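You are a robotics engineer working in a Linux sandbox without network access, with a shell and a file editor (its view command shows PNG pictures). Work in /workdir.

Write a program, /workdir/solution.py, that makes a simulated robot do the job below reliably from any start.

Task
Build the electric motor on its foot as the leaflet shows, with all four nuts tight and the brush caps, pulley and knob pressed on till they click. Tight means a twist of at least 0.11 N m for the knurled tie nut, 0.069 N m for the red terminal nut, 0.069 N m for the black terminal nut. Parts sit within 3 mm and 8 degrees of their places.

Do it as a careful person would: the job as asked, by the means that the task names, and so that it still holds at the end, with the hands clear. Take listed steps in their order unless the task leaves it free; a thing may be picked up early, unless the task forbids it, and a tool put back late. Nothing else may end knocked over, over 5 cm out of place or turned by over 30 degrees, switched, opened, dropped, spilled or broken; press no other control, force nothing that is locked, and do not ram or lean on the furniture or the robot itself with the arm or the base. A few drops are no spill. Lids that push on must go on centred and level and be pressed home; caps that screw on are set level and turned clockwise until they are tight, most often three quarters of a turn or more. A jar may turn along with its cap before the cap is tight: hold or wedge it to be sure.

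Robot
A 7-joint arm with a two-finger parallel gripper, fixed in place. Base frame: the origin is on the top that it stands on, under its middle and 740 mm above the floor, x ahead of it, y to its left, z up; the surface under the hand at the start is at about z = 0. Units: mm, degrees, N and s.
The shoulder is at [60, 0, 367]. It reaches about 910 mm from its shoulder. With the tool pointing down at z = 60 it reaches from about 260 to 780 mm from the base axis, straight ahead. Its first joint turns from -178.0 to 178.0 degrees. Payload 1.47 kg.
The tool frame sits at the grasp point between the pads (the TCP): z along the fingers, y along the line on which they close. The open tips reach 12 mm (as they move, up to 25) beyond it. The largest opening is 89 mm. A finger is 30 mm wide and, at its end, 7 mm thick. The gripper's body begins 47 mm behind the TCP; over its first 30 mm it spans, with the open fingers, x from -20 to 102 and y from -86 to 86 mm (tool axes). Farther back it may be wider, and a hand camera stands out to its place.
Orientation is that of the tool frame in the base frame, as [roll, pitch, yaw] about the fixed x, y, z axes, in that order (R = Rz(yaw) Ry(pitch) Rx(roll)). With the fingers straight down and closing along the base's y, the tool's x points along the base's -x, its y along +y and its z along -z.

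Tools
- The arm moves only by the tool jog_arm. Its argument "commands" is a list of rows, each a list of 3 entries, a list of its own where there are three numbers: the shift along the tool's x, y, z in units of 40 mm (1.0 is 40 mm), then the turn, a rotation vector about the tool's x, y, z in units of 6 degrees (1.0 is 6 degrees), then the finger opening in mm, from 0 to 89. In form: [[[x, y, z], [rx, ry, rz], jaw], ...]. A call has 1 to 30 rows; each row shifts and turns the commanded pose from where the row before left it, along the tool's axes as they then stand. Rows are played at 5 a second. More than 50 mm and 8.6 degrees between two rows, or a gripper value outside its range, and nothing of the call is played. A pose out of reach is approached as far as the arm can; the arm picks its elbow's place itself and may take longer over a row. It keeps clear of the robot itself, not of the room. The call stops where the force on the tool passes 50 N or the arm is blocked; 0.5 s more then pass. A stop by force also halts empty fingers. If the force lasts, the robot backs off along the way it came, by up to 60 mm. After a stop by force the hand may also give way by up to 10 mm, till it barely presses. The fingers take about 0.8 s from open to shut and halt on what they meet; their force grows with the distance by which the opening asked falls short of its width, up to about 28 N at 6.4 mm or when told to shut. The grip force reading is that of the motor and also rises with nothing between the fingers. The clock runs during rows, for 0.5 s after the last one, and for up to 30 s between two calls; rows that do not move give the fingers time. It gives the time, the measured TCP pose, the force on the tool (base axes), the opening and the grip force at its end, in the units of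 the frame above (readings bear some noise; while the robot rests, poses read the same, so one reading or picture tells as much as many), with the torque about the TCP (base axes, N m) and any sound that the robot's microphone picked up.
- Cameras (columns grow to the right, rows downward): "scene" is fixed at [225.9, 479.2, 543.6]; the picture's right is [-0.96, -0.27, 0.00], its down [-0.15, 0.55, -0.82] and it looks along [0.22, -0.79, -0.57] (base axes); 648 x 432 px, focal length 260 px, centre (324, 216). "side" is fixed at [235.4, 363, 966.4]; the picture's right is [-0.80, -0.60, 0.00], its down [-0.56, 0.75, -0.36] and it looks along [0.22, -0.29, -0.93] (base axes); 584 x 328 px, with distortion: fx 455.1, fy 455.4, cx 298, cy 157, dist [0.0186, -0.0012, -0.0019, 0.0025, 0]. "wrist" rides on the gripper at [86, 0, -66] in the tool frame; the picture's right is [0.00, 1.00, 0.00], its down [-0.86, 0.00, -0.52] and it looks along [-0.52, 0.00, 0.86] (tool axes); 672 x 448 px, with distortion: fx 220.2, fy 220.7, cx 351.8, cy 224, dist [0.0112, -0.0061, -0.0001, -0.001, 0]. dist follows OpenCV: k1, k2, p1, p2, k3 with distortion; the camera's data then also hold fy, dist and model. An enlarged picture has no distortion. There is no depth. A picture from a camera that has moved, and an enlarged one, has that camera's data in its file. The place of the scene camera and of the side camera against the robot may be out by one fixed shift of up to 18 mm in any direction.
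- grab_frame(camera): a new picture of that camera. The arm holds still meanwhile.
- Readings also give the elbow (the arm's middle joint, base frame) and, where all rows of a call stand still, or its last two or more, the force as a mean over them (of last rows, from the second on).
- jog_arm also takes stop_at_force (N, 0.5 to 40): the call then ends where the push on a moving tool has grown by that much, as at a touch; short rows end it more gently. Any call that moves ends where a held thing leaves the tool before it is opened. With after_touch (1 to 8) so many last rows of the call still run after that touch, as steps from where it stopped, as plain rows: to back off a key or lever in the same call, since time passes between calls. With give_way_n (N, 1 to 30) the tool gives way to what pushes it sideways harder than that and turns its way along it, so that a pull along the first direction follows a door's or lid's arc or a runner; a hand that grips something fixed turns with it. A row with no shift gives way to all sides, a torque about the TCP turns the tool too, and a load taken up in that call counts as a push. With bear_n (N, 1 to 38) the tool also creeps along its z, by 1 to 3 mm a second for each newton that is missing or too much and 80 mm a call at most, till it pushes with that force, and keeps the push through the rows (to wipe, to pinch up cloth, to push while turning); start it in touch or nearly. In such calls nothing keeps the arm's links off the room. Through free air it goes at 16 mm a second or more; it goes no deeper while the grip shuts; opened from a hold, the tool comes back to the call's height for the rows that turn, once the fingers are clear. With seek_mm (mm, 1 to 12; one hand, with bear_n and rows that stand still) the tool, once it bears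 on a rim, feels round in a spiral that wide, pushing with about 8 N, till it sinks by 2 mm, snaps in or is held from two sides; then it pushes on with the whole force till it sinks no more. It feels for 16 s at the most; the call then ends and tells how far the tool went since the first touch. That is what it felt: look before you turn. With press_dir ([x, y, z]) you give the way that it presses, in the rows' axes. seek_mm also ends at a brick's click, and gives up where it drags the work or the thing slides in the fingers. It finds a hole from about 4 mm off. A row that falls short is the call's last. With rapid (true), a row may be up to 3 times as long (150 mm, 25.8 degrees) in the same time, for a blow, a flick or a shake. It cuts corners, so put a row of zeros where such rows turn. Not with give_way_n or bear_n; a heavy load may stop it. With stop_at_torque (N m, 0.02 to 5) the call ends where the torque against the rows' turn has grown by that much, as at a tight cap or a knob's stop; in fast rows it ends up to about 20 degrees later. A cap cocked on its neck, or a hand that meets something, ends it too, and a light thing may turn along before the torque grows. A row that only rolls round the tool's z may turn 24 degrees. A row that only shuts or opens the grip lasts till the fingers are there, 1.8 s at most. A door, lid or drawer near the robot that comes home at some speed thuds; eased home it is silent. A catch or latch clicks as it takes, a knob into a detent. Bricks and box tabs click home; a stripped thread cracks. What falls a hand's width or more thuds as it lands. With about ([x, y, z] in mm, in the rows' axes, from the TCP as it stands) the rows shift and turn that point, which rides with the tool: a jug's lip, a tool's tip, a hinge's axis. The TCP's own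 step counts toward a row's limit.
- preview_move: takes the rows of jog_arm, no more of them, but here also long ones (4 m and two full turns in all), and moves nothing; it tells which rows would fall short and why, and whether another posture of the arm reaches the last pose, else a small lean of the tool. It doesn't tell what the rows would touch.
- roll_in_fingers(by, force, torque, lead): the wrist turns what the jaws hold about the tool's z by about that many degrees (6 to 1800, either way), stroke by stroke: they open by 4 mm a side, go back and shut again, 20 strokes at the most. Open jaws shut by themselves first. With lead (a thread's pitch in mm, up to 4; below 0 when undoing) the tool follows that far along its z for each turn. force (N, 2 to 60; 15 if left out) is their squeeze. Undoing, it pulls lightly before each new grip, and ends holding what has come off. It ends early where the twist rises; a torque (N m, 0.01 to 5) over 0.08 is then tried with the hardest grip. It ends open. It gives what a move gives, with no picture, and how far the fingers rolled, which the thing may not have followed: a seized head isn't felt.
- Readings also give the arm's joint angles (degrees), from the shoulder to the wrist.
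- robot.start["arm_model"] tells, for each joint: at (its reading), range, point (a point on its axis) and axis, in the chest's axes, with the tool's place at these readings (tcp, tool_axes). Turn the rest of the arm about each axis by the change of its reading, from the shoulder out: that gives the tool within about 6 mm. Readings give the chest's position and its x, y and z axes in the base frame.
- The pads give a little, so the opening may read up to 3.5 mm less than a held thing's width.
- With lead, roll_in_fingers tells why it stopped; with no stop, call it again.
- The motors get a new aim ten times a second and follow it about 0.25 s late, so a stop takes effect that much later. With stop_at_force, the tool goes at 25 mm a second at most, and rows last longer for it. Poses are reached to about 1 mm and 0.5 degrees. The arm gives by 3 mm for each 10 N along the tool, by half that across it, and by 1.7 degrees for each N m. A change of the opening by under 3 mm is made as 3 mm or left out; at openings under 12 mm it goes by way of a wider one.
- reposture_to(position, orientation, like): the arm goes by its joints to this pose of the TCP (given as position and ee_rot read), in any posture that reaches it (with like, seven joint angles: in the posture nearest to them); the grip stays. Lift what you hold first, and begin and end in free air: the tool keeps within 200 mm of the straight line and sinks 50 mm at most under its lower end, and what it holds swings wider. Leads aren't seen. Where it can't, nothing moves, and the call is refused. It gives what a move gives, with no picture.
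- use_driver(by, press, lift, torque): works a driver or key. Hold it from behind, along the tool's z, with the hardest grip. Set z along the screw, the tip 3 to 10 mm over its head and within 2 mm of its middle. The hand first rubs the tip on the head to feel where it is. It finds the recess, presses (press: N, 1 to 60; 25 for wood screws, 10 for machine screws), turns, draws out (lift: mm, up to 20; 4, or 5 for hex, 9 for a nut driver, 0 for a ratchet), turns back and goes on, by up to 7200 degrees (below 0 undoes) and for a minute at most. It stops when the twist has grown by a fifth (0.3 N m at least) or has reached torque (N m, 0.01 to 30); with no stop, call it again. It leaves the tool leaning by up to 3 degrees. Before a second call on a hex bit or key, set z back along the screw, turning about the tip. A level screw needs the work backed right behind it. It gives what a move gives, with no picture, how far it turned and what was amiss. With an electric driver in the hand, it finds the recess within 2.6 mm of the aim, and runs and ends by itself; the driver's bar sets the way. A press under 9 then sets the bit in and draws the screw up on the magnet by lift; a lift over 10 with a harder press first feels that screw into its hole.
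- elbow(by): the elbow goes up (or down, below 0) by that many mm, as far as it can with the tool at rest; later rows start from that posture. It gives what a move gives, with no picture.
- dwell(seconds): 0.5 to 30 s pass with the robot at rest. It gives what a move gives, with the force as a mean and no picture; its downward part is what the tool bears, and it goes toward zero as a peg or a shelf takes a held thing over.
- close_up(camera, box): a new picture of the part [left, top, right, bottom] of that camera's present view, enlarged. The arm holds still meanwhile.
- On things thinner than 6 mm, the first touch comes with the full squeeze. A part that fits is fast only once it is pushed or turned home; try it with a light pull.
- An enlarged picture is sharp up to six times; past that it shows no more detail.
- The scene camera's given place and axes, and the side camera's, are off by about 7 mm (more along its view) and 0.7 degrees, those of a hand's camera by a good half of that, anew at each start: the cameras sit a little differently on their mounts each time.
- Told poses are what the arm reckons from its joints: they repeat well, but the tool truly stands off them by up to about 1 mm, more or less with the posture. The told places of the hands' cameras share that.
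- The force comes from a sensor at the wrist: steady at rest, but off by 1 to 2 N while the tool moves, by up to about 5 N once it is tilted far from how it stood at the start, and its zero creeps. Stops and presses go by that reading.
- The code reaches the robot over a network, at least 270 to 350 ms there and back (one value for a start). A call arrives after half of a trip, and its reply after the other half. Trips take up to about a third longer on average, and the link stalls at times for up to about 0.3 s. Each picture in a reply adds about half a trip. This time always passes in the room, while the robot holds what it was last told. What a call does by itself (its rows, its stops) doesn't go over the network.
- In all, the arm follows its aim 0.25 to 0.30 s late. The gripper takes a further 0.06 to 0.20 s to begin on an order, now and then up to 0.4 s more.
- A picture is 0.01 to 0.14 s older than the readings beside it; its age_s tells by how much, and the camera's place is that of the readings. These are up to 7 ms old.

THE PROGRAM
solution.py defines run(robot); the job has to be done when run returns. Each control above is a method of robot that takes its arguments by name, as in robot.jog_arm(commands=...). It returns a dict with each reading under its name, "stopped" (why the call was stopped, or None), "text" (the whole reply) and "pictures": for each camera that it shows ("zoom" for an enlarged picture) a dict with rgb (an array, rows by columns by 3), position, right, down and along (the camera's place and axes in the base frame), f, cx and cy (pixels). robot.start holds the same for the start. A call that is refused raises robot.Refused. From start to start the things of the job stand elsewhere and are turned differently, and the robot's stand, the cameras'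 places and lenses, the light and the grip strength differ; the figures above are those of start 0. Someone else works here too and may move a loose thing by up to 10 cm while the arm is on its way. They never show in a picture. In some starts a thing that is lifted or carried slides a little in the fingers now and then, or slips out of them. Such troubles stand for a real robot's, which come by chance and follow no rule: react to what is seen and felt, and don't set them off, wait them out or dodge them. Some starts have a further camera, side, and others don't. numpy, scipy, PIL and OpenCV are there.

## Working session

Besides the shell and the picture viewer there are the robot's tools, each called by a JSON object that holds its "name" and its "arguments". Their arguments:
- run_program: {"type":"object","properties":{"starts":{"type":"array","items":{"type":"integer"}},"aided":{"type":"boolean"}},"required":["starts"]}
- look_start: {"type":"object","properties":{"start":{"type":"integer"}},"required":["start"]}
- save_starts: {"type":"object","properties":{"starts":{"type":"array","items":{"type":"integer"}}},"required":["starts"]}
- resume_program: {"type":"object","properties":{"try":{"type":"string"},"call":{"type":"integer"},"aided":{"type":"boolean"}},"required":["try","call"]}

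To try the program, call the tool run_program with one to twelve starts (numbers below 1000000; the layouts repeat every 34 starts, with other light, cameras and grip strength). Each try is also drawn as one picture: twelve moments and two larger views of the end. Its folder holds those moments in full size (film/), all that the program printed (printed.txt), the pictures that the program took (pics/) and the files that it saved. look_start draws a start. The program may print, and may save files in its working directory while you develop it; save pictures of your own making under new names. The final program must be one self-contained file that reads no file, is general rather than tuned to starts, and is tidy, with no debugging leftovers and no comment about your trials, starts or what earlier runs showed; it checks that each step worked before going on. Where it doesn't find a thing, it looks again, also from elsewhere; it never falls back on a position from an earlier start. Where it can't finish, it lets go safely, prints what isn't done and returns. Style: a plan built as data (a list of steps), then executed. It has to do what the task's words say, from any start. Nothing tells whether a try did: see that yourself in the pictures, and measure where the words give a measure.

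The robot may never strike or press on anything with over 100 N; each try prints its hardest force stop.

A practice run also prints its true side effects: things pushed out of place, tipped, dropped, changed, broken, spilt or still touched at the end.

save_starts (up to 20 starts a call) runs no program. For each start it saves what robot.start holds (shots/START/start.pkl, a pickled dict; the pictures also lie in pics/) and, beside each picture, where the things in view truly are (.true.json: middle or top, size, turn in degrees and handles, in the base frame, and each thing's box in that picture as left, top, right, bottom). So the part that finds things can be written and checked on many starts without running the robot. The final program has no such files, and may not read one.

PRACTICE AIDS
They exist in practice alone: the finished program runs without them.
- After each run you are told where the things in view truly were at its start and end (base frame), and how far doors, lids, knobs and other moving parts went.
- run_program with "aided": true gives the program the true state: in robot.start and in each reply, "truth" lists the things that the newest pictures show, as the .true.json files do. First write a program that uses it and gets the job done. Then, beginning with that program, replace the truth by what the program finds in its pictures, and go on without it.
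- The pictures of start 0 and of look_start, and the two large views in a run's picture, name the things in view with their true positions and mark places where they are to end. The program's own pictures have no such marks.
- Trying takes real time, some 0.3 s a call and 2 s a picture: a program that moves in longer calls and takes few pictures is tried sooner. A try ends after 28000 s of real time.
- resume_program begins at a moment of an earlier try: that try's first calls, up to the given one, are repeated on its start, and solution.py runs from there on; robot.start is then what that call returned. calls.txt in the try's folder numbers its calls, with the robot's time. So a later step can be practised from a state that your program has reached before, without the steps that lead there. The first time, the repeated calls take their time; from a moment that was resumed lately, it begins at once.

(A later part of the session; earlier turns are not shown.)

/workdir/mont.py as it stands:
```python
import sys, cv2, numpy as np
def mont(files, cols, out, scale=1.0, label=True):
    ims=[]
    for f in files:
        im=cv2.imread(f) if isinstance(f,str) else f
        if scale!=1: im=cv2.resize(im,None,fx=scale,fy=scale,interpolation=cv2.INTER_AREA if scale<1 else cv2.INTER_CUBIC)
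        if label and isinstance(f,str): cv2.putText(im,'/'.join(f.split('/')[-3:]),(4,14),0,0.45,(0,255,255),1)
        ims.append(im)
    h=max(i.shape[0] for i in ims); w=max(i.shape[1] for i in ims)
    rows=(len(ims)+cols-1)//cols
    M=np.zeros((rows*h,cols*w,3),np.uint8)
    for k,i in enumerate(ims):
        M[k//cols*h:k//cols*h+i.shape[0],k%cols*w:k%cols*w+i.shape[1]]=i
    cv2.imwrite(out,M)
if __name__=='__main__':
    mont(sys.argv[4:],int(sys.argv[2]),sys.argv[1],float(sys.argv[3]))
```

```bash
cd /workdir && cat dev/n4.py; echo ------; cat dev/n5.py; echo -----; cat dev/x_slip.py; echo ------; cat dev/k6.py; echo -----; cat dev/lib.py
```

```text
import pickle,numpy as np
R=pickle.load(open('/workdir/dev/n3_0.pkl','rb'))+pickle.load(open('/workdir/dev/n3_1.pkl','rb'))
S={'old':lambda f:f['old'],
 'clar*soft':lambda f:f['clar']*(.4+.6*f['paint'])*f['ends'],
 'un*soft':lambda f:f['un']*(.4+.6*f['paint'])*f['ends'],
 'un*softer':lambda f:f['un']*(.7+.3*f['paint'])*f['ends'],
 'un2*soft':lambda f:f['un2']*(.5+.5*f['paint'])*f['ends'],
 'cl2*soft':lambda f:f['clar']*f['n']/(f['n']+60)*(.5+.5*f['paint'])*f['ends'],
 'un3*soft':lambda f:f['un']*f['n']/(f['n']+60)*(.5+.5*f['paint'])*f['ends']}
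print(list(S)); tot={k:[] for k in S}
for run,n,kind,p,F in R:
    T=[f for f in F if f['true']]; line=''
    for k,s in S.items():
        if not T: break
        b=max(map(s,T)); P=[s(f) for f in F if not f['true']]; r=sum(x>b for x in P); tot[k].append(r); line+=' |%2d %.2f %.2f'%(r,b,max(P))
    print(run[:3],run[9:],n,kind[:9].ljust(9),p.round().astype(int),line, '' if not T else 'p%.2f'%max(T,key=S['un*soft'])['paint'])
print({k:(sum(np.array(v)==0),sum(v)) for k,v in tot.items()},len(tot['old']))
------
exec(open('/workdir/dev/lib.py').read())
import re
rows=[]
for tr in sorted(glob.glob('/workdir/runs/0[4-6]*/trace.txt')):
    run=tr.split('/')[-2]; L=open(tr).readlines()
    for i,l in enumerate(L):
        m=re.search(r'EXAMINE (.*?) True o(\d+) views \d clarity ([\d.]+)',l)
        if m and float(m[3])<.58:
            nxt=next((x for x in L[i+1:] if 'TROUBLE' in x or 'gauge carry' in x or 'STEP' in x or 'bear_n' in x),'')
            res='HELD' if 'gauge carry' in nxt or 'SAB' in nxt or 'held up' in nxt else 'ok' if 'STEP' in nxt else 'slide' if 'bear_n' in nxt else nxt.split('TROUBLE')[-1][1:26]
            try: d=load_state(f'/workdir/runs/{run}/examine_{m[2]}.pkl')
            except Exception as e: continue
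            t=Thing(d['thing'].kind,d['thing'].pose); per=[sharpness(v,t.solids,t.pose,d['screens'])[0] for v in d['views']]
            skin=t.pose(skin_of(t.kind)); gap=min([skin[:,2].min()]+[s.distance(po.inside(skin)).min() for po,so in d['screens'] for s in so])
            at=d['foot'].inside(t.middle).round().astype(int)
            if any(r[0]==run and np.linalg.norm(r[1]-at)<3 for r in rows): continue
            rows.append((run,at)); print(run[:3],run[9:],m[2],t.kind[:10].ljust(10),m[3],at,round(t.pose.lean),'|',' '.join('%.2f/%d'%(p.mean() if len(p) else 0,len(p)) for p in per),'gap %.1f'%gap,res)
-----
# practice only: lets parts fall somewhere on their way, as a slip would
P_DROP=.33; NEAR=.55; SKIP_SCREW=True
_carry=Fitter.carry; _done=set()
def _carry2(f,pose):
    arm,b=f.arm,f.bench; i=_S['i']; R=np.random.default_rng(int(abs(b.foot.p[0]*1000))+i)
    if i in _done or R.random()>(P_DROP(i) if callable(P_DROP) else P_DROP): return _carry(f,pose)
    _done.add(i); goal=pose*f.in_hand.inverse(); load=f.in_hand(skin_of(f.held.kind))
    up,down=plan_route(arm,b.room(),goal,np.vstack([hand_points(round(arm.gap)+1,round(arm.gap)),load]))
    arm.go(*up[2::2],up[-1]); J=postures_between(arm.joints,f.linkage.posture(down[0]))
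    path=[f.linkage.place(J[0]+s*(J[-1]-J[0]))[0] for s in np.linspace(0,1,60)]
    d=np.array([np.linalg.norm((p.p-path[-1].p)[:2]) for p in path])
    k=int(np.argmin(abs(d-R.uniform(0,min(90,d[0]) if R.random()<NEAR else d[0])))); k=min(k,58)
    arm.swing(path[k]); way=unit(path[-1].p-path[k].p)*min(R.uniform(5,40),d[k])
    rows,g=arm.rows([arm.aim.shifted(way)],max(np.linalg.norm(way)/4,.1)); w=arm.gap
    for r in rows: r[2]=min(w+25,89)
    arm.read(arm.robot.jog_arm(commands=rows)); arm.aim=arm.tool; arm.play(max(w-8,0),None,None)
    tr('SAB drop',f.held.kind,b.foot.inside((arm.tool*f.in_hand).p).round())
    raise Trouble('the arm was held up on its way')
Fitter.carry=_carry2
_co=Fitter.carry_out
def _co2(f,step): _S['i']=PLAN.index(step); _co(f,step)
Fitter.carry_out=_co2
if SKIP_SCREW: Fitter.screw=lambda f,step,nut:None
------
# first survey, end to end, against what the run had
exec(open('/workdir/dev/lib.py').read())
import time
seen=set(); runs=[]
for p in sorted(glob.glob('runs/*/stock_1.pkl'))[::-1]:
    run=p.split('/')[1]; st=run.split('start')[1]
    if st not in seen and os.path.exists(f'runs/{run}/state_0.pkl'): seen.add(st); runs.append(run)
for run in runs[int(sys.argv[1])::2]:
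    d,V=stock_views(run,1); foot=d['foot']; t0=time.time()
    b=Bench.__new__(Bench); b.foot,b.colour=foot,d['colour']; b.loose,b.built,b.doubted,b.taken=[],[],[],[]
    b.range=Room.cover(np.add(slab(1040,640),[-20,-40])); b.take_stock(Mosaic(foot,V,b.colour))
    f=lambda t:(t.kind,foot.inside(t.pose.p).round().astype(int).tolist(),round(t.pose.lean))
    same=lambda a,c:a.kind==c.kind and np.linalg.norm(a.pose.p-c.pose.p)<2.5
    print(run,'%.0fs'%(time.time()-t0),'missing',b.missing(),'unsure',[f(t) for t in b.loose if t.unsure],'new',[f(t) for t in b.loose if not any(same(t,o) for o in d['loose'])],'gone',[f(o) for o in d['loose'] if not any(same(t,o) for t in b.loose)],flush=True)
-----
import glob, pickle, sys, os
sys.path.insert(0,'/workdir')
for _f in sorted(glob.glob('/workdir/src/[0-8]*.py')): exec(compile(open(_f).read(),_f,'exec'))
from mont import mont
def overlay(view, items, up=1, color=(0,255,0), crop=None):
    im=cv2.resize(view.rgb,None,fx=up,fy=up,interpolation=cv2.INTER_CUBIC)[:,:,::-1].copy()
    for it in items:
        pose,solids=it[:2]
        pts,n=view.edges(solids,pose,1.0 if up*view.scale(pose.p)>4 else 2.0)
        for u in (view.project(pose(pts))+.5)*up-.5: cv2.circle(im,tuple(np.round(u*8).astype(int)),5,it[2] if len(it)>2 else color,-1,cv2.LINE_AA,3)
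    if crop is not None:
        u=((view.project(crop[0])+.5)*up).astype(int); h=crop[1]; im=cv2.copyMakeBorder(im,h,h,h,h,0)[max(0,u[1]):max(0,u[1])+2*h,max(0,u[0]):max(0,u[0])+2*h]
    return im
def ortho(view,pose,half,res,step=5):
    gx=np.arange(-half[0],half[0]+1e-6,res); gy=np.arange(half[1],-half[1]-1e-6,-res); X,Y=np.meshgrid(gx,gy)
    im=view.sample(view.project(pose(np.stack([X,Y,0*X],-1))))[:,:,::-1].copy()
    if step:
      for x in np.arange(-(half[0]//step)*step,half[0],step):
        u=int(round((x+half[0])/res)); im[::4,u]=(0,255,255) if x else (0,0,255); cv2.putText(im,'%d'%x,(u+1,10),0,.35,(255,255,0),1)
      for y in np.arange(-(half[1]//step)*step,half[1],step):
        v=min(int(round((half[1]-y)/res)),im.shape[0]-1); im[v,::4]=(0,255,255) if y else (0,0,255); cv2.putText(im,'%d'%y,(1,v-1),0,.35,(255,255,0),1)
    return im
def shape_fit(views, make, x0, reaches=(1.5,1,.6,.4,.3), sig=None, step=.6):
    """make(x)->(pose,solids). numeric fit of any parameters by distance to re-sampled edges"""
    x=np.array(x0,float); x0=x.copy()
    for reach in reaches:
        pose,solids=make(x); obs=[]
        for v in views:
            pts,n=v.edges(solids,pose,step)
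            if not len(pts): continue
            px=v.project(pose(pts)); sc=v.scale(pose.p); off,st=v.find_edges(px,n,max(1.5,reach*sc)); 
            J=[]
            for i in range(len(x)):
                y=x.copy(); y[i]+=.002; p2,s2=make(y); eye=p2.inside(v.eye)
                q=np.vstack([e[0] for s in s2 for e in s.edges(eye,step)])
                from scipy.spatial import cKDTree
                d,k=cKDTree(q).query(pts); j=((v.project(p2(q[k]))-px)*n).sum(1)/.002; j[d>.02]=0; J.append(j)
            obs.append((np.stack(J,1)/sc,off/sc,st))
        J=np.vstack([o[0] for o in obs]); r=np.hstack([o[1] for o in obs]); st=np.hstack([o[2] for o in obs]); m=np.zeros(len(x)); t=np.clip(st/.1,0,1)**2
        for _ in range(10):
            w=t/(1+((r-J@m)/(reach/3))**2)**1.5; m=np.linalg.solve(J.T@(J*w[:,None])+.05*np.eye(len(x)),J.T@(w*r))
        x+=m
    return x, np.median(np.abs(r-J@m))
np.set_printoptions(precision=2,suppress=True,linewidth=160)
import json
def load_pic(path):
    d=json.load(open(path[:-4]+'.json')); d=d.get('camera',d) if isinstance(d.get('camera'),dict) else d
    d['rgb']=cv2.imread(path)[:,:,::-1].copy(); return d
def load_run(run):
    L=pickle.load(open(f'/workdir/runs/{run}/log.pkl','rb')); files=sorted(glob.glob(f'/workdir/runs/{run}/pics/*.png')); pics=[load_pic(f) for f in files]
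    mount=Pose(*L['mount']); foot=Pose(*L['foot'])
    for e in L['log']:
        k=[i for i,p in enumerate(pics) if np.allclose(p['position'],e['pos'],atol=.2) and np.allclose([p['cx']-.5,p['cy']-.5],e['c'],atol=.3)]
        e['file']=files[k[0]]; e['tool']=Pose(*e['tool']); e['view']=View(pics[k[0]],mount,[(e['tool'],hand_solids(e['gap']))])
    return L['log'],foot,mount
def truth_of(n):
    th={}
    for f in glob.glob(f'/workdir/shots/{n%34}/pics/*.true.json'):
        for t in json.load(open(f))['things']: th[(t['name'],tuple(t['centre']))]=t
    return list(th.values())
class FakeRobot:
    def __init__(s,n): s.start=pickle.load(open(f'/workdir/shots/{n}/start.pkl','rb'))
def load_state(path):
    class U(pickle.Unpickler):
        def persistent_load(s,p): return None if p=='robot' else globals()[p[4:]]
        def find_class(s,m,n):
            return globals()[n] if n in ('Fit','Step','Grip') else super().find_class(m,n)
    return U(open(path,'rb')).load()
Thing.grip=None
def wrist_view(f,path,gap):
    v=View(load_pic(path),f.bench.eye.mount); tool=v.told*f.bench.eye.seat.inverse(); v.screens=[(tool,hand_solids(gap))]; return v,tool
def stock_views(run,n):
    d=load_state(f'/workdir/runs/{run}/stock_{n}.pkl'); P=[]
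    for f in sorted(glob.glob(f'/workdir/runs/{run}/pics/*zoom.png'),key=lambda f:int(f.split('/')[-1].split('_')[0])):
        j=json.load(open(f[:-4]+'.json')); P.append((f,j.get('camera',j) if isinstance(j.get('camera'),dict) else j))
    V=[]
    for p,c,s in d['views']:
        f=min(P,key=lambda e:np.abs(np.subtract(e[1]['position'],p)).sum()+np.abs(np.subtract([e[1]['cx']-.5,e[1]['cy']-.5],c)).sum())[0]
        V.append(View(load_pic(f),d['mount'],s)); V[-1].file=f
    return d,V
```

```bash
cd /workdir && cat src/30_view.py src/60_room.py; cat dev/hooks.py
```

```text
# ---------------------------------------------------------------- pictures

class View:
    """A picture with its camera. The mount corrects the camera's told place."""

    def __init__(self, picture, mount=None, screens=()):
        self.rgb = np.ascontiguousarray(picture['rgb'])
        u, _, vt = np.linalg.svd(np.stack([picture['right'], picture['down'], picture['along']], 1))
        self.told = Pose(picture['position'], u @ vt)
        self.camera = self.told * (mount or Pose())
        self.focal = np.array([picture['f'], picture.get('fy', picture['f'])], float)
        self.centre = np.array([picture['cx'], picture['cy']], float) - 0.5
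        self.dist = picture.get('dist')
        self.size = np.array(self.rgb.shape[1::-1])
        self.screens = list(screens)

    @property
    def eye(self):
        return self.camera.p

    def project(self, points, camera=None):
        local = (camera or self.camera).inside(points)
        xy = local[..., :2] / np.maximum(local[..., 2:], 1e-3)
        if self.dist is not None:
            k1, k2, p1, p2, k3 = self.dist
            x, y = xy[..., 0], xy[..., 1]
            r = np.minimum(x * x + y * y, 4.0)
            xy = xy * (1 + r * (k1 + r * (k2 + r * k3)))[..., None] + (r < 4.0)[..., None] * np.stack(
                [2 * p1 * x * y + p2 * (r + 2 * x * x), p1 * (r + 2 * y * y) + 2 * p2 * x * y], -1)
        return np.clip(xy * self.focal + self.centre, -1e4, 1e4)

    def on_level(self, pixels, z):
        """Where the rays of these pixels meet the level z."""
        xy = (np.asarray(pixels, float) - self.centre) / self.focal
        ray = with_z(xy, 1) @ self.camera.R.T
        return self.eye + ray * ((z - self.eye[2]) / ray[..., 2])[..., None]

    def holds(self, pixels, margin=2):
        return ((pixels >= margin) & (pixels <= self.size - 1 - margin)).all(-1)

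    def scale(self, point):
        """Pixels to the millimetre at this point."""
        return self.focal[0] / max(self.camera.inside(point)[2], 1.0)

    @lru_cache(maxsize=8)
    def tone(self, blur):
        """The picture, smoothed, on a scale on which light and shade keep a contrast's size."""
        return np.log(cv2.GaussianBlur(self.rgb.astype(np.float32), (0, 0), blur) + 24)

    def sample(self, pixels, image=None):
        image = self.rgb if image is None else image
        grid = pixels.reshape(-1, pixels.shape[-2], 2).astype(np.float32)
        rows = [cv2.remap(image, grid[i:i + 30000], None, cv2.INTER_LINEAR, borderMode=cv2.BORDER_REPLICATE)
                for i in range(0, len(grid), 30000)]
        return np.concatenate(rows).reshape(pixels.shape[:-1] + image.shape[2:])

    def edges(self, solids, pose, step, screens=()):
        """Points (in the thing's frame) on its edges in plain sight, and the edges' normals in the picture."""
        eye = pose.inside(self.eye)
        found = [edge for solid in solids for edge in solid.edges(eye, step)]
        points, ways = np.vstack([edge[0] for edge in found]), np.vstack([edge[1] for edge in found])
        pixels = self.project(pose(points))
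        keep = self.holds(pixels, 4) & ~hidden(points, eye, [(Pose(), solids)])
        keep &= ~hidden(pose(points), self.eye, self.screens + list(screens), 0.4)
        along = unit(self.project(pose(points + 0.1 * ways)) - pixels)
        return points[keep], along[keep, ::-1] * [-1, 1]

    def contrast(self, pixels, normals, offsets, blur):
        """The colour step across each edge at these offsets along its normal, smoothed along the edge."""
        along = normals[:, ::-1] * [1, -1]
        line = pixels[:, None] + normals[:, None] * offsets[None, :, None]
        image, step = self.tone(blur), 0
        for slide in (-1.2 * blur, 1.2 * blur):
            centre = line + slide * along[:, None]
            step = step + (self.sample(centre + blur * normals[:, None], image)
                           - self.sample(centre - blur * normals[:, None], image))
        return np.linalg.norm(step, axis=-1) / 2

    def find_edges(self, pixels, normals, reach):
        """For each expected edge, the offset in pixels of the likeliest true one, and its contrast."""
        blur = 1.0 if reach < 9 else 2.0
        offsets = np.arange(-np.ceil(reach) - 1, np.ceil(reach) + 1.1, 0.5 * blur)
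        step = self.contrast(pixels, normals, offsets, blur)
        before, here, after = step[:, :-2], step[:, 1:-1], step[:, 2:]
        merit = ((here >= before) & (here > after)) * np.sqrt(here) * np.exp(-0.7 * (offsets[1:-1] / reach) ** 2)
        rows, best = np.arange(len(pixels)), merit.argmax(1)
        before, here, after = before[rows, best], here[rows, best], after[rows, best]
        between = 0.5 * (before - after) / np.minimum(before + after - 2 * here, -1e-6)
        return offsets[best + 1] + np.clip(between, -1, 1) * 0.5 * blur, here * (merit.max(1) > 0)


Fit = namedtuple('Fit', 'pose support seen')
FAINT = 0.035


def sharpness(view, solids, pose, screens=()):
    """For points on a thing's edges, how sharply they are seen (0 to 1) and how much they tell of its height."""
    points, normals = view.edges(solids, pose, sum(2 * solid.radius for solid in solids) / 130, screens)
    if not len(points):
        return np.zeros((2, 0))
    pixels = view.project(pose(points))
    steps = view.contrast(pixels, normals, np.array([-1, -0.25, 0, 0.25, 1]) * view.scale(pose.p), 1.0)
    ridge = np.maximum(steps[:, 1:4].max(1) - steps[:, [0, 4]].mean(1), 0)
    upward = unit(view.project(pose(points) + UP) - pixels)
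    return np.stack([ridge / (ridge + 2 * FAINT), (upward * normals).sum(1) ** 2])


def edge_field(tone):
    """An image's sharp edges as complex numbers: their strength and twice their normal's direction."""
    edge = ((cv2.Sobel(tone, -1, 0, 1) + 1j * cv2.Sobel(tone, -1, 1, 0)) ** 2).sum(-1) / 64 + 1e-9
    steep = np.sqrt(np.abs(edge))
    ridge = np.maximum(steep - 0.8 * cv2.GaussianBlur(steep, (0, 0), 2.5) - 0.004, 0)
    return np.complex64(edge / np.abs(edge) * ridge / (ridge + FAINT))


def smoothed(field, blur):
    return cv2.GaussianBlur(field[..., None].view(np.float32), (0, 0), blur).view(np.complex64)[..., 0]


def nudged(pose, change):
    return Pose(pose.p + change[:3], turn(change[3:]) @ pose.R)


def steps_from(reach):
    """Ever smaller distances within which to look for an edge."""
    return [size for size in (4, 2.5, 1.5, 1, 0.6, 0.4) if size <= reach]


def fit_edges(views, solids, pose, freedom, reaches, screens=()):
    """Moves a thing till its edges lie on the pictures' edges.

    freedom gives, for shifts along and turns about the base's axes, how far each may plausibly go (0: fixed).
    The support is the share of its edges that the pictures bear out.
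    """
    freedom = np.array(freedom, float)
    free = np.flatnonzero(freedom)
    change, support, seen = np.zeros(6), 0.0, 0
    step = max(0.8, sum(np.ptp(solid.corners, axis=0).max() for solid in solids) / 110)
    for reach in reaches:
        now, rows, gaps, strengths = nudged(pose, change), [], [], []
        for view in views:
            points, normals = view.edges(solids, now, step, screens)
            if len(points):
                pixels, scale = view.project(now(points)), view.scale(now.p)
                offsets, strength = view.find_edges(pixels, normals, max(reach * scale, 1.5))
                slopes = [((view.project(nudged(pose, change + 0.01 * np.eye(6)[i])(points)) - pixels)
                           * normals).sum(1) / 0.01 for i in free]
                width = max(reach * scale / 3, 0.6)
                rows.append(np.stack(slopes, 1) / width)
                gaps.append(offsets / width)
                strengths.append(strength)
        seen = sum(map(len, gaps))
        if seen < 12:
            return Fit(now, 0.0, seen)
        rows, gaps, strength = np.vstack(rows), np.hstack(gaps), np.hstack(strengths)
        trust, move = np.clip(strength / (3 * FAINT), 0, 1) ** 2, np.zeros(len(free))
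        for _ in range(8):
            weight = 0.25 * trust / (1 + (gaps - rows @ move) ** 2) ** 1.5
            move = np.linalg.solve(rows.T @ (rows * weight[:, None]) + np.diag(freedom[free] ** -2.0),
                                   rows.T @ (weight * gaps) - change[free] / freedom[free] ** 2)
        change[free] += move
        support = float(np.mean((np.abs(gaps - rows @ move) < 1.6) * np.clip(strength / FAINT - 0.7, 0, 1)))
    return Fit(nudged(pose, change), support, seen)
# ---------------------------------------------------------------- room for the hand

SKY, LEAFLET_TOP, WALL = 330.0, 275.0, 400
STAND = [Solid(slab(284, 354), 73, 102, (0, 45)), Solid(112, 0, 75),
         Solid(55, 100, 120, (-113, 172)), Solid(38, 100, 900, (-113, 172))]
ROBOT = STAND + [Solid(65, 100, 120, (60, 0)), Solid(55, 100, 300, (60, 0)), Solid(88, 290, 450, (60, 0))]


def disc(radius):
    span = np.arange(-np.floor(radius), radius + 0.01)
    return (np.linalg.norm(lattice(span, span), axis=-1) <= radius + 0.3).astype(np.uint8)


class Room:
    """How high things stand around the foot, millimetre by millimetre, and where the robot's stand is."""

    CORNER, SIZE, MARGINS = np.array([-640, -520]), (1280, 1040), (12, 6, 3, 1.5, 0)

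    def __init__(self, foot, ground=LEAFLET_TOP, bodies=()):
        """ground holds the heights of what has no model, bodies are (pose, solids) pairs."""
        self.foot = foot
        heights = np.zeros(self.SIZE, np.float32) + ground
        heights[:, WALL - self.CORNER[1]:] = 2000
        for pose, solids in bodies:
            place = foot.inverse() * pose
            for solid in solids:
                if place.lean < 5:
                    cover = self.cover(place(with_z(solid.corners, solid.high)))
                    np.maximum(heights, place.p[2] + solid.high, out=heights, where=cover)
                else:
                    points = place(solid.skin(0.7))
                    np.maximum.at(heights, self.cells(points), points[:, 2])
        self.levels = [cv2.dilate(heights, disc(margin)) for margin in self.MARGINS]

    @classmethod
    def cells(cls, points):
        return tuple(np.clip(np.round(points[:, :2] - cls.CORNER).astype(int), 0, np.array(cls.SIZE) - 1).T)

    @classmethod
    def cover(cls, outline):
        corners = ((outline[:, 1::-1] - cls.CORNER[::-1]) * 8).astype(np.int32)
        return cv2.fillPoly(np.zeros(cls.SIZE, np.uint8), [corners], 1, shift=3) > 0

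    def around(self, points, headroom=0.4, fixed=ROBOT):
        """The widest margin that is free around these points; below 0, how deep they reach into something."""
        near = points[(np.abs(points[:, :2] - [0, 45]) < [185, 205]).all(1)]
        to_stand = min(solid.distance(near).min() for solid in fixed) if len(near) else np.inf
        points = self.foot.inside(points)
        cells, lowest = self.cells(points), points[:, 2] - headroom
        for margin, level in zip(self.MARGINS, self.levels):
            depth = max((level[cells] - lowest).max(), margin - to_stand)
            if depth <= 0:
                return margin
        return -depth

    def free_spots(self, reach):
        """Points of the bare bench, each with the distance to the nearest thing, where that is over reach."""
        clear = cv2.distanceTransform(np.uint8(self.levels[-1] == 0), cv2.DIST_L2, 5)
        spots = with_z(lattice(spread(-400, 300, 20), spread(-260, 200, 20)).reshape(-1, 2), 0)
        spots, clear = self.foot(spots), clear[self.cells(spots)]
        clear = np.minimum(clear, STAND[0].beyond(spots[:, :2]) - 60)
        return spots[clear > reach], clear[clear > reach]

    def along(self, poses, body, headroom=0.4):
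        return min([self.around(pose(body), headroom) for pose in poses], default=self.MARGINS[0])


def surroundings(foot, bodies):
    """The cells of the room's map at and close around these (pose, solids) pairs."""
    heights = Room(foot, 0, bodies).levels[0]
    return (heights > 0) & (heights < SKY)


def way_up(linkage, room, pose, height, body):
    """Poses from this one up to the height: straight up where there is room, else drawing back along the fingers."""
    back, ways = pose.R[:2, 2] / min(pose.R[2, 2], -0.5), []
    rises = spread(0, max(height - pose.p[2], 0), 12)[1:]
    wanted = min(room.around(pose(body)), 3)
    for slant in (0, 1, 2):
        shifts = with_z(slant * back * np.clip(rises - 6, 0, 130)[:, None], rises)
        way = [linkage.within_reach(pose.shifted(shift)) for shift in shifts]
        ways.append((room.along(way, body), -slant, way))
        if ways[-1][0] >= wanted or np.linalg.norm(back) < 0.1:
            break
    return max(ways)[2]


def approachable(linkage, room, tool, body):
    """Whether the arm can come down to this pose."""
    low = linkage.posture(tool)
    if low is None or room.around(linkage.forearm(low), 0, STAND) < -4:
        return False
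    way = way_up(linkage, room, tool, tool.p[2] + 120, body)
    above = linkage.posture(way[-1])
    return room.along(way, body) >= 0 and above is not None and room.around(linkage.forearm(above), 16, STAND) > -4


def plan_route(arm, room, goal, body):
    """Poses up from the hand and down to the goal, no higher than it takes to swing the body's points across."""
    linkage, start, routes = arm.linkage, arm.aim, []
    lowest = max(start.p[2], goal.p[2])
    for height in spread(lowest, max(lowest, SKY + 40), 20):
        up = [start] + way_up(linkage, room, start, height, body)
        down = way_up(linkage, room, goal, height, body)[::-1] + [goal]
        first, last = linkage.posture(up[-1], arm.joints), linkage.posture(down[0])
        if first is None or last is None:
            continue
        postures = postures_between(first, last)
        margin = min(room.along([linkage.place(joints)[0] for joints in postures], body, 16),
                     *[room.around(linkage.forearm(joints), 16, STAND) for joints in postures])
        routes.append((margin, -height, up, down))
        if margin >= room.MARGINS[0]:
            break
    if not routes or max(routes)[0] < -8:
        raise Trouble('the way is blocked')
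    return max(routes)[2:]


def travel(arm, room, goal, opening=None, load=None):
    """Brings the hand up, across and down to the goal: empty with this opening, or holding the load's points."""
    widths = np.round([arm.gap, arm.gap if opening is None else opening])
    body = hand_points(widths.max() + 1, widths.min())
    up, down = plan_route(arm, room, goal, body if load is None else np.vstack([body, load]))
    arm.go(*up[2::2], up[-1], *([] if opening is None else [opening]))
    arm.swing(down[0])
    arm.go(*down[2::2], goal, None)
# dev hooks: log to trace.txt, overlays to o/, states for resuming
import traceback
_T=open('trace.txt','w'); _S={}
def tr(*a):
    print('#%d t%d'%(_S['spy'].n,_S['spy'].t),*[np.round(x,2) if isinstance(x,(float,np.floating,np.ndarray)) else x for x in a],file=_T); _T.flush()
def hook(cls,name,before=None,after=None):
    f=getattr(cls,name) if cls else globals()[name]
    def g(*a,**k):
        if before: before(*a,**k)
        r=f(*a,**k)
        if after: after(r,*a,**k)
        return r
    if cls: setattr(cls,name,g)
    else: globals()[name]=g
import sys
def _fit(r,b,thing,views,freedom,reach):
    who=sys._getframe(2).f_code.co_name
    if who=='appraise': return
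    note('%s_%s'%(thing.kind,who),views[0],[(r.pose,thing.solids)])
    tr('  fit',who,'o%03d'%note.n,'sup',r.support,'n',r.seen,'d',r.pose.p-thing.pose.p,turn_of(r.pose.R@thing.pose.R.T))
hook(Bench,'fit',after=_fit)
def _gauge(r,b,thing,view,lo,hi):
    views=[view]
    who=sys._getframe(2).f_code.co_name
    note('%s_%s'%(thing.kind,who),views[0],[(thing.pose.raised(r[0]),thing.solids)])
    tr('  gauge',who,thing.kind,'o%03d'%note.n,'rise',float(r[0]),'clarity',float(r[1]),'SLIDE' if who=='carry' and r[0]<-1.9 and r[1]>.4 else '')
hook(Bench,'gauge',after=_gauge)
def _around(r,b,thing): _S['around']=r
hook(Bench,'pictures_around',after=_around)
def _ex0(b,thing): _S['ex']=thing.pose
def _examine(r,b,thing):
    if not _S['around']: return tr('  EXAMINE no views',thing.kind)
    vs=_S['around']; sh=appraise(thing,vs,b.screens(thing))
    for v in vs: note('%s_examine'%thing.kind,v,[(thing.pose,thing.solids)]); pass
    tr('  EXAMINE',thing.kind,r,'o%03d'%note.n,'views',len(vs),'clarity',float(sh.clarity),'at',b.foot.inside(thing.pose.p),'lean',thing.pose.lean,'was',b.foot.inside(_S['ex'].p),_S['ex'].lean,'paint',float(paint_match(thing,vs,b.colour)))
    with open('examine_%03d.pkl'%note.n,'wb') as o: _P(o).dump(dict(views=vs,thing=thing,guess=_S['ex'],screens=b.screens(thing),colour=b.colour,foot=b.foot))
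hook(Bench,'examine',before=_ex0,after=_examine)
def _move(r,linkage,room,thing,goals,tilts=None):
    if tilts is not None: return
    hand,park=r or (None,None)
    if hand is not None:
        t=thing.pose*hand; tr('  grip',thing.kind,'at',room.foot.inside(thing.pose.p).round(),'tilt',round(thing.pose.lean),'lean',round(180-hand.lean),'world',round(180-t.lean),'twist',round(linkage.twist_of(t)),'margin',room.around(t(hand_around(thing.grip,OPEN_TO_TAKE))),'touch',touch_of(thing.grip,hand),*(['PARK',room.foot.inside(park.p).round(),'tilt',round(park.lean),'fall',float(park(skin_of(thing.kind))[:,2].min())] if park else []))
    else: tr('  grip none',thing.kind,room.foot.inside(thing.pose.p).round())
hook(None,'choose_move',after=_move)
hook(None,'choose_stroke',after=lambda r,*a:tr('  stroke',5*(len(r)-1)))
def _play(r,arm,*path,**o):
    f=_S.get('fitter')
    if arm.stopped and 'stop_at_torque' not in o or 'bear_n' in o or not r and not arm.stopped or o.get('stop_at_force') in (3,4):
        tr('   play',{k:v for k,v in o.items() if k not in('press_dir','step','bound')},'part',f.bench.foot.inside((arm.tool*f.in_hand).p) if f and f.held else f.bench.foot.inside(arm.tool.p) if f else '','F',arm.force,'gap',arm.gap,str(arm.stopped)[:28],arm.sounds[-1:] or '')
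hook(Arm,'play',after=_play)
def _step(f,step):
    _S['fitter']=f; i=PLAN.index(step); tr('STEP',i,step.part,'sounds',f.arm.sounds or '')
    with open(f'state_{i}.pkl','wb') as o: _P(o).dump(dict(f=f,n=_S['spy'].n,i=i))
class _P(pickle.Pickler):
    def persistent_id(s,o):
        if o is _S['spy']: return 'robot'
        if isinstance(o,type) and o.__module__==Pose.__module__: return 'cls:'+o.__name__
    def reducer_override(s,o):
        if isinstance(o,View): pass
        return NotImplemented
hook(Fitter,'carry_out',before=_step)
def _trouble(s,*a): Exception.__init__(s,*a); f=_S.get('fitter'); tr('TROUBLE',*a,'in',*[sys._getframe(i).f_code.co_name for i in (1,2,3)],*([f.bench.foot.inside(f.arm.tool.p).round(),f.arm.gap,f.arm.stopped] if f else []))
Trouble.__init__=_trouble
def _stock(r,b,m):
    tr('stock missing',b.missing(),'low',[(t.kind,b.foot.inside(t.pose.p).round().tolist(),round(t.pose.lean)) for t in b.loose if t.unsure])
    _S['stock']=_S.get('stock',0)+1
    for v in m.views: pass
    with open('stock_%d.pkl'%_S['stock'],'wb') as o: _P(o).dump(dict(foot=b.foot,colour=b.colour,mount=b.eye.mount,views=[(v.told.p,v.centre,v.screens) for v in m.views],loose=b.loose,built=b.built))
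hook(Bench,'take_stock',after=_stock)
_run=run
def run(robot):
    _S['spy']=spy=Spy(robot)
    if RESUME:
        d=load_state(RESUME,spy); f=d['f']; arm=f.arm; _S['fitter']=f
        if 'EXTRA' in globals(): return EXTRA(f)
        for step in PLAN[d['i']:]: f.carry_out(step)
        return
    _run(spy)
RESUME=None
```

```bash
cd /workdir && cat dev/n3.py; python3 dev/n4.py; cat dev/ed.py
```

```text
exec(open('/workdir/dev/lib.py').read())
import time
out,on=pickle.load(open('/workdir/dev/n2.pkl','rb'))
cases=[]
for e in on:
    if e[3][2]>11 and not any(c[0]==e[0] and c[2]==e[2] and np.linalg.norm(c[3]-e[3])<3 for c in cases): cases.append(e)
cases+=[('061_start209',6,'brush cap',np.array([20,-7,71.]),180),('061_start214',2,'brass spacer',np.array([-12.7,0,30.]),90)]
part=int(sys.argv[1]); res=[]
def unexplained(view,solids,pose,screens,drawn):
    points, normals = view.edges(solids, pose, sum(2 * solid.radius for solid in solids) / 130, screens)
    if not len(points): return np.zeros(0),np.zeros(0,bool)
    px=view.project(pose(points)); sh=sharpness(view,solids,pose,screens)[0]
    from scipy.spatial import cKDTree
    P,N=drawn; dd,k=cKDTree(P).query(px,k=4)
    same=((dd<1.0*view.scale(pose.p))&(np.abs((N[k]*normals[:,None]).sum(-1))>.9)).any(1)
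    return sh,same
for run,n,kind,p,lean in cases[part::2]:
    t0=time.time()
    try: d,V=stock_views(run,n)
    except Exception as ex: print(run,n,'skip',ex); continue
    foot=d['foot']; m=Mosaic(foot,V,d['colour'])
    loose=[Thing(t.kind,t.pose) for t in d['loose'] if t.kind in SHAPES and not (t.kind==kind and t.unsure) and np.linalg.norm(foot.inside(t.pose.p)-p)>12]
    known=loose+[Thing(t.kind,t.pose) for t in d['built']]
    window = tuple(map(slice, m.corner - Room.CORNER, m.corner - Room.CORNER + m.size))
    bodies=[(foot,FOOT)]+[t.body for t in known]
    near=[b for b in bodies if np.linalg.norm(b[0].p-foot.p)<170]
    drawn={}
    for v in V:
        E=[(v.project(po(pt)),nn) for po,so in near for pt,nn in [v.edges([Solid.__new__(Solid)] and so,po,.8,[b for b in near if b[0] is not po])] if len(pt)]
        drawn[id(v)]=(np.vstack([e[0] for e in E]),np.vstack([e[1] for e in E])) if len(E) and sum(len(e[0]) for e in E)>4 else (np.zeros((4,2)),np.zeros((4,2)))
    tops=np.round(Room(foot,0,bodies).levels[3][window]); F=[]
    for level in np.unique(tops):
        if 0<level<70 and (tops==level).sum()>250:
            for tilt,rise in RESTS[kind]:
                seeds=m.seeds(kind,resting(kind,tilt,level+rise),tops==level,30)
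                if kind=='carbon brush': seeds+=[(s,Thing(kind,end_for_end(kind,t.pose))) for s,t in seeds]
                S=[]
                for s,t in seeds:
                    vs=best_views(V,t.middle)
                    if vs: S.append((s*(.25+.75*paint_match(t,vs,m.bench))*ends_match(t,vs),s,t,vs))
                for _,s,t,vs in sorted(S,key=lambda e:-e[0])[:4]:
                    if any(map(t.overlaps,known)) or t.clashes(bodies,5): continue
                    old=Thing(kind,t.pose); like=m.rate(old,vs)
                    t.pose=fit_edges(vs,t.solids,t.pose,[2,2,2,4,4,4],(2.5,1.5,.8),near).pose
                    U=[unexplained(v,t.solids,t.pose,near,drawn[id(v)]) for v in vs]; sh=np.hstack([u[0] for u in U]); same=np.hstack([u[1] for u in U])
                    true=min(np.linalg.norm(foot.inside(q)-p) for q in (t.pose.p,t.middle,end_for_end(kind,t.pose).p))<(14 if kind in('armature','field coil') else 7)
                    F.append(dict(true=true,old=like,clar=sh.sum()/(len(sh)+3),un=sh[~same].sum()/(len(sh)+3),un2=sh[~same].sum()/((~same).sum()+20),n=len(sh),paint=paint_match(t,vs,m.bench),ends=ends_match(t,vs),at=foot.inside(t.middle),lean=t.pose.lean,nv=len(vs)))
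    res.append((run,n,kind,p,F)); print(run,n,kind,len(F),sum(f['true'] for f in F),round(time.time()-t0),flush=True)
pickle.dump(res,open(f'/workdir/dev/n3_{part}.pkl','wb'))
['old', 'clar*soft', 'un*soft', 'un*softer', 'un2*soft', 'cl2*soft', 'un3*soft']
032 78 3 carbon br [-48  26  17]  | 0 0.50 0.16 | 0 0.54 0.18 | 0 0.54 0.18 | 0 0.55 0.26 | 0 0.54 0.20 | 0 0.53 0.19 | 0 0.53 0.19 p0.92
040 138 20 tie nut   [-13   5  63]  | 0 0.37 0.21 | 0 0.74 0.39 | 0 0.71 0.36 | 0 0.73 0.38 | 0 0.74 0.38 | 0 0.71 0.38 | 0 0.68 0.35 p0.91
040 141 4 steel spa [-27 -30  21]  | 7 0.29 0.48 | 8 0.37 0.58 | 4 0.36 0.41 | 4 0.41 0.45 | 4 0.38 0.42 | 8 0.38 0.57 | 4 0.37 0.42 p0.69
040 144 2 steel spa [-46  53  14]  | 1 0.43 0.57 | 0 0.76 0.54 | 0 0.76 0.54 | 0 0.80 0.58 | 0 0.77 0.55 | 0 0.76 0.54 | 0 0.76 0.54 p0.86
040 144 9 field coi [ 3 59 26]  | 1 0.15 0.16 | 4 0.22 0.35 | 8 0.18 0.35 | 8 0.23 0.41 | 7 0.20 0.35 | 4 0.21 0.32 | 3 0.19 0.32 p0.43
040 144 28 armature  [-23   9  54]  | 0 0.27 0.24 | 0 0.36 0.27 | 0 0.32 0.21 | 0 0.34 0.23 | 0 0.34 0.23 | 0 0.35 0.26 | 0 0.31 0.20 p0.77
040 150 3 steel spa [-27  40  21]  | 8 0.29 0.53 |11 0.39 0.50 | 7 0.38 0.50 |12 0.40 0.54 | 8 0.39 0.51 |11 0.38 0.49 | 8 0.38 0.49 p0.86
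040 150 16 brass spa [-72 -25  21]  | 0 0.49 0.23 | 0 0.54 0.32 | 0 0.54 0.31 | 0 0.57 0.40 | 0 0.55 0.32 | 0 0.54 0.32 | 0 0.54 0.31 p0.84
040 153 2 steel spa [-5 28 14]  | 3 0.43 0.55 | 0 0.68 0.58 | 0 0.68 0.58 | 0 0.75 0.64 | 0 0.70 0.59 | 0 0.69 0.58 | 0 0.69 0.58 p0.71
040 160 3 carbon br [ 60 -18  15]  | 0 0.33 0.15 | 0 0.57 0.20 | 0 0.56 0.18 | 0 0.61 0.23 | 0 0.58 0.20 | 0 0.57 0.21 | 0 0.56 0.19 p0.76
040 163 7 armature  [11 60 18]  
061 208 22 carbon br [-41  20  47]  | 0 0.36 0.15 | 0 0.57 0.33 | 0 0.50 0.27 | 0 0.53 0.28 | 0 0.60 0.31 | 0 0.56 0.32 | 0 0.50 0.26 p0.82
061 209 5 tie nut   [-22   4  63]  | 0 0.50 0.23 | 0 0.79 0.32 | 0 0.79 0.32 | 0 0.81 0.34 | 0 0.79 0.32 | 0 0.76 0.33 | 0 0.76 0.32 p0.91
061 212 9 tie nut   [-42  -2  70]  
061 215 8 pulley    [25 33 60]  | 0 0.24 0.12 | 0 0.63 0.27 | 0 0.55 0.20 | 0 0.59 0.31 | 0 0.63 0.23 | 0 0.61 0.22 | 0 0.53 0.22 p0.79
061 209 6 brush cap [20 -7 71]  |81 0.06 0.26 | 6 0.28 0.34 | 0 0.28 0.25 | 0 0.48 0.39 | 0 0.35 0.30 | 0 0.34 0.34 | 0 0.34 0.28 p0.00
040 138 2 steel spa [-16  49  14]  | 4 0.31 0.49 | 0 0.71 0.50 | 0 0.70 0.45 | 0 0.75 0.53 | 0 0.72 0.48 | 0 0.71 0.48 | 0 0.70 0.47 p0.79
040 138 22 carbon br [-23  13  63]  | 0 0.20 0.13 | 0 0.30 0.12 | 0 0.30 0.12 | 0 0.36 0.18 | 0 0.32 0.13 | 0 0.31 0.13 | 0 0.31 0.13 p0.55
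040 141 24 carbon br [-10  26  47]  | 0 0.39 0.15 | 0 0.55 0.23 | 0 0.55 0.20 | 0 0.61 0.26 | 0 0.57 0.22 | 0 0.55 0.24 | 0 0.55 0.20 p0.74
040 144 5 brass spa [-55 -22  14]  | 0 0.41 0.37 | 0 0.73 0.67 | 0 0.73 0.67 | 0 0.80 0.67 | 0 0.75 0.66 | 0 0.73 0.63 | 0 0.73 0.63 p0.74
040 144 13 armature  [ 2 59 14]  
040 150 2 steel spa [-42  21  14]  | 0 0.43 0.43 | 0 0.73 0.50 | 0 0.73 0.48 | 0 0.78 0.53 | 0 0.74 0.50 | 0 0.73 0.49 | 0 0.73 0.49 p0.80
040 150 15 brass spa [-30 -44  21]  | 0 0.42 0.23 | 0 0.55 0.38 | 0 0.54 0.38 | 0 0.57 0.48 | 0 0.56 0.40 | 0 0.56 0.39 | 0 0.54 0.39 p0.81
040 150 25 tie nut   [67 41 14]  | 0 0.49 0.24 | 0 0.69 0.40 | 0 0.69 0.40 | 0 0.71 0.54 | 0 0.68 0.40 | 0 0.66 0.39 | 0 0.66 0.39 p0.90
040 153 6 brass spa [-62  42  14]  | 0 0.48 0.24 | 0 0.75 0.42 | 0 0.75 0.42 | 0 0.81 0.49 | 0 0.76 0.42 | 0 0.75 0.41 | 0 0.75 0.41 p0.79
040 163 2 steel spa [38 13 14]  | 1 0.38 0.56 | 0 0.71 0.45 | 0 0.71 0.45 | 0 0.80 0.49 | 0 0.73 0.45 | 0 0.72 0.44 | 0 0.72 0.44 p0.67
061 208 3 steel spa [-46 -13  21]  
061 209 4 brass spa [-22   8  44]  | 0 0.46 0.27 | 0 0.74 0.34 | 0 0.73 0.34 | 0 0.74 0.41 | 0 0.74 0.36 | 0 0.73 0.35 | 0 0.71 0.35 p0.95
061 210 2 steel spa [-21   3  14]  | 5 0.33 0.48 | 2 0.70 0.70 | 2 0.70 0.70 | 0 0.79 0.71 | 0 0.72 0.70 | 0 0.71 0.67 | 0 0.71 0.67 p0.64
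061 215 5 tie nut   [-18  20  59]  | 0 0.28 0.19 | 0 0.57 0.32 | 0 0.51 0.32 | 0 0.63 0.56 | 0 0.60 0.39 | 0 0.58 0.36 | 0 0.53 0.36 p0.47
061 215 10 red nut   [ 14 -59  14]  | 0 0.39 0.30 | 0 0.64 0.39 | 0 0.64 0.39 | 0 0.70 0.42 | 0 0.65 0.39 | 0 0.63 0.39 | 0 0.63 0.38 p0.75
061 214 2 brass spa [-13   0  30]  
{'old': (np.int64(18), np.int64(111)), 'clar*soft': (np.int64(22), np.int64(31)), 'un*soft': (np.int64(23), np.int64(21)), 'un*softer': (np.int64(24), np.int64(24)), 'un2*soft': (np.int64(24), np.int64(19)), 'cl2*soft': (np.int64(24), np.int64(23)), 'un3*soft': (np.int64(24), np.int64(15))} 27
def edit(p,*pairs):
    s=open(p).read()
    for a,b in pairs:
        assert s.count(a)==1,(p,a,s.count(a)); s=s.replace(a,b)
    open(p,'w').write(s)
def between(p,a,b,new):
    s=open(p).read(); i=s.index(a); j=s.index(b,i) if b else len(s); open(p,'w').write(s[:i]+new+s[j:])
```

```bash
cd /workdir && timeout 550 python3 dev/n5.py 2>&1 | cut -c1-150
```

```text
040 138 045 steel spac 0.44 [-239  -16   10] 90 | 0.00/0 0.00/0 0.52/17 gap -4.9 there is no room to take 
040 138 220 switch whe 0.45 [131 -72  10] 180 | 0.50/284 0.57/284 0.51/284 gap 0.0 the fingers met something
040 138 266 switch whe 0.43 [   9 -135   10] 180 | 0.46/284 0.53/284 0.51/284 gap 0.0 the fingers met something
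040 138 295 switch whe 0.44 [   5 -140   10] 180 | 0.49/284 0.55/284 0.51/283 gap 0.0 the fingers met something
040 138 299 switch whe 0.43 [   7 -143   10] 177 | 0.46/285 0.50/284 0.45/283 gap 0.0 HELD
040 138 318 switch whe 0.42 [   2 -140   11] 173 | 0.39/284 0.42/282 0.45/285 gap 0.0 the fingers met something
040 141 005 steel spac 0.54 [-96  52   7] 90 | 0.55/1086 0.51/1124 0.58/1103 gap 0.0 slide
040 141 008 steel spac 0.56 [-103   38    7] 90 | 0.55/1084 0.61/1126 0.51/1105 gap 0.0 HELD
040 141 074 steel spac 0.49 [ 59 119   7] 90 | 0.44/1121 0.57/1099 0.45/1105 gap 0.0 HELD
040 141 143 carbon bru 0.45 [-1 15 63] 79 | 0.22/229 0.51/408 0.53/419 gap -3.2 there is no room to take 
040 144 093 armature   0.57 [ 0 -1 28] 94 | 0.80/37 0.32/32 0.61/32 gap -8.6 there is no room to take 
040 144 129 armature   0.44 [23 44 22] 78 | 0.68/216 0.27/225 0.11/33 gap -8.3 there is no room to take 
040 144 150 armature   0.42 [19 40 20] 85 | 0.37/146 0.52/151 0.08/15 gap -6.9 there is no room to take 
040 147 018 steel spac 0.44 [-338  160    7] 90 | 0.32/1119 0.60/1080 0.40/1123 gap 0.0 HELD
040 147 062 brass spac 0.54 [-341  161    7] 90 | 0.34/1187 0.71/1154 0.59/1193 gap 0.0 the fingers did not close
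040 150 271 red nut    0.46 [ -9 -58  21] 77 | 0.55/97 0.27/185 0.52/433 gap -5.2 there is no room to take 
040 150 289 red nut    0.43 [-14 -52  25] 90 | 0.39/82 0.44/83 0.47/102 gap -4.5 there is no room to take 
040 153 043 brass spac 0.43 [-6 10 50] 77 | 0.42/1069 0.36/1103 0.49/1197 gap -2.6 it is not where it was in
040 160 073 carbon bru 0.57 [ 51 -26  16] 82 | 0.00/0 0.61/791 0.53/746 gap -1.5 there is no room to take 
040 163 123 armature   0.43 [21 48 35] 77 | 0.63/266 0.49/178 0.09/182 gap -7.0 there is no room to take 
040 163 165 armature   0.52 [15 41 23] 85 | 0.51/101 0.54/104 0.45/2 gap -7.1 there is no room to take 
046 178 046 brush plat 0.56 [-319  201   11] 0 | 0.56/430 0.62/477 0.50/428 gap 8.1 HELD
046 178 053 brush plat 0.51 [ 0  0 67] 0 | 0.47/374 0.52/368 0.57/360 gap -0.5 it does not sit at its pl
046 179 035 brush plat 0.56 [-314  169   10] 0 | 0.55/477 0.62/451 0.51/444 gap 7.9 HELD
046 180 090 switch whe 0.53 [205  79  10] 180 | 0.48/284 0.52/284 0.59/284 gap 0.0 HELD
046 180 096 switch whe 0.54 [240 120  10] 180 | 0.49/285 0.55/284 0.58/284 gap 0.0 HELD
046 180 108 switch whe 0.55 [295 189   2] 0 | 0.52/408 0.54/409 0.59/409 gap -0.0 HELD
046 181 118 brush plat 0.57 [ -65 -209   10] 0 | 0.54/416 0.52/444 0.64/461 gap 7.8 HELD
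046 181 126 brush plat 0.55 [-380  181   10] 0 | 0.54/433 0.62/477 0.48/406 gap 7.8 HELD
046 181 134 brush plat 0.56 [ 263 -200   10] 0 | 0.60/436 0.52/415 0.56/408 gap 7.7 HELD
046 181 141 brush plat 0.5 [ 0  0 66] 0 | 0.46/363 0.48/359 0.57/369 gap -0.0 it does not sit at its pl
046 182 087 switch whe 0.54 [  81 -152   10] 180 | 0.53/285 0.57/284 0.52/284 gap 0.0 HELD
046 182 093 switch whe 0.53 [ 121 -160   10] 180 | 0.52/284 0.54/284 0.52/285 gap 0.0 HELD
046 182 105 switch whe 0.57 [  48 -161    2] 0 | 0.55/411 0.63/410 0.53/410 gap -0.0 HELD
047 183 004 brass spac 0.56 [-267 -225    8] 0 | 0.76/1090 0.44/1191 0.49/1090 gap 0.0 it does not come up with 
051 193 083 switch whe 0.57 [ 244 -228    2] 0 | 0.55/408 0.65/408 0.52/407 gap 0.0 HELD
051 194 089 switch whe 0.57 [ 124 -177    2] 0 | 0.52/407 0.64/407 0.54/408 gap 0.0 HELD
052 202 020 brass spac 0.55 [-274  -47    8] 0 | 0.28/1052 0.80/1052 0.57/1050 gap 0.0 HELD
061 208 020 steel spac 0.45 [132 -26   7] 56 | 0.39/694 0.28/621 0.75/518 gap -1.9 there is no room to take 
061 208 035 steel spac 0.5 [-10 -57  25] 118 | 0.60/1063 0.60/1116 0.30/1019 gap -2.3 it is not where it was in
061 208 043 steel spac 0.44 [ -7 -57  32] 66 | 0.63/1124 0.43/1123 0.24/1012 gap 0.5 it is not where it was in
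061 208 047 steel spac 0.42 [ -9 -59  27] 60 | 0.48/1108 0.45/1120 0.32/1002 gap -0.7 it is not where it was in
061 208 169 carbon bru 0.53 [-65  30  16] 90 | 0.45/782 0.75/853 0.09/261 gap -0.3 HELD
061 209 080 brush cap  0.42 [-78   0  14] 57 | 0.32/429 0.60/643 0.21/356 gap -3.4 it is not where it was in
061 209 093 brush cap  0.46 [85  0 12] 90 | 0.35/543 0.68/667 0.25/391 gap -0.2 the fingers did not close
061 209 097 brush cap  0.47 [-85  12  19] 125 | 0.52/697 0.63/697 0.24/670 gap 3.0 the fingers did not close
061 209 101 brush cap  0.51 [-11  70  16] 116 | 0.22/66 0.68/697 0.35/633 gap -5.1 the fingers did not close
061 209 105 brush cap  0.47 [-16  69  15] 115 | 0.38/437 0.62/697 0.36/625 gap -4.8 the fingers did not close
061 209 113 brush cap  0.47 [-14  70  17] 115 | 0.43/57 0.63/698 0.31/655 gap -5.0 it is not where it was in
061 209 121 brush cap  0.5 [-21  69  14] 115 | 0.44/98 0.64/697 0.36/634 gap -1.8 it is not where it was in
061 210 014 steel spac 0.47 [-93 -75   7] 13 | 0.75/317 0.18/263 0.33/101 gap -3.3 there is no room to take 
061 210 020 steel spac 0.43 [204  91  11] 90 | 0.54/957 0.38/995 0.31/478 gap -1.4 there is no room to take 
061 210 064 armature   0.54 [-48 160  18] 90 | 0.58/432 0.54/422 0.51/459 gap 0.0 slide
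061 212 043 armature   0.57 [-19 148  18] 90 | 0.56/442 0.57/473 0.58/455 gap 0.0 HELD
061 212 049 armature   0.57 [-278  202   18] 90 | 0.65/420 0.50/459 0.57/430 gap 0.0 HELD
061 212 160 brush cap  0.44 [ 5 19 68] 78 | 0.56/505 0.42/284 0.24/260 gap -3.5 the fingers did not close
061 212 209 switch whe 0.53 [110 -36  10] 180 | 0.53/284 0.56/284 0.51/284 gap 0.0 HELD
061 212 215 switch whe 0.55 [  20 -159   12] 134 | 0.49/286 0.68/346 0.46/286 gap 0.0 it does not come up with 
061 212 220 switch whe 0.52 [  26 -160   10] 180 | 0.49/284 0.58/284 0.50/284 gap 0.0 HELD
061 212 232 switch whe 0.57 [  11 -159    2] 0 | 0.52/408 0.64/407 0.54/409 gap 0.0 HELD
061 213 098 tie nut    0.45 [83  7 18] 61 | 0.33/503 0.53/587 0.48/556 gap -0.9 it is not where it was in
061 214 054 brass spac 0.43 [86 -1 11] 90 | 0.27/696 0.61/1129 0.33/1036 gap -0.5 the fingers did not close
061 214 070 brass spac 0.5 [ -6 -12  55] 119 | 0.39/1068 0.54/1199 0.56/1199 gap 0.9 the fingers did not close
061 214 086 brass spac 0.44 [-7  7 49] 111 | 0.35/1155 0.45/1082 0.52/1177 gap -3.9 the fingers did not close
061 214 090 brass spac 0.45 [ 6  7 49] 117 | 0.28/644 0.51/1152 0.50/1081 gap -4.9 the fingers did not close
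061 215 005 steel spac 0.55 [-152  -11    6] 0 | 0.29/876 0.69/1088 0.62/1017 gap 0.0 the fingers met something
061 215 153 red nut    0.51 [-43 -97   9] 90 | 0.70/630 0.48/636 0.29/464 gap 0.0 HELD
061 215 168 switch whe 0.56 [  49 -177    2] 0 | 0.51/407 0.63/410 0.53/410 gap 0.0 HELD
```

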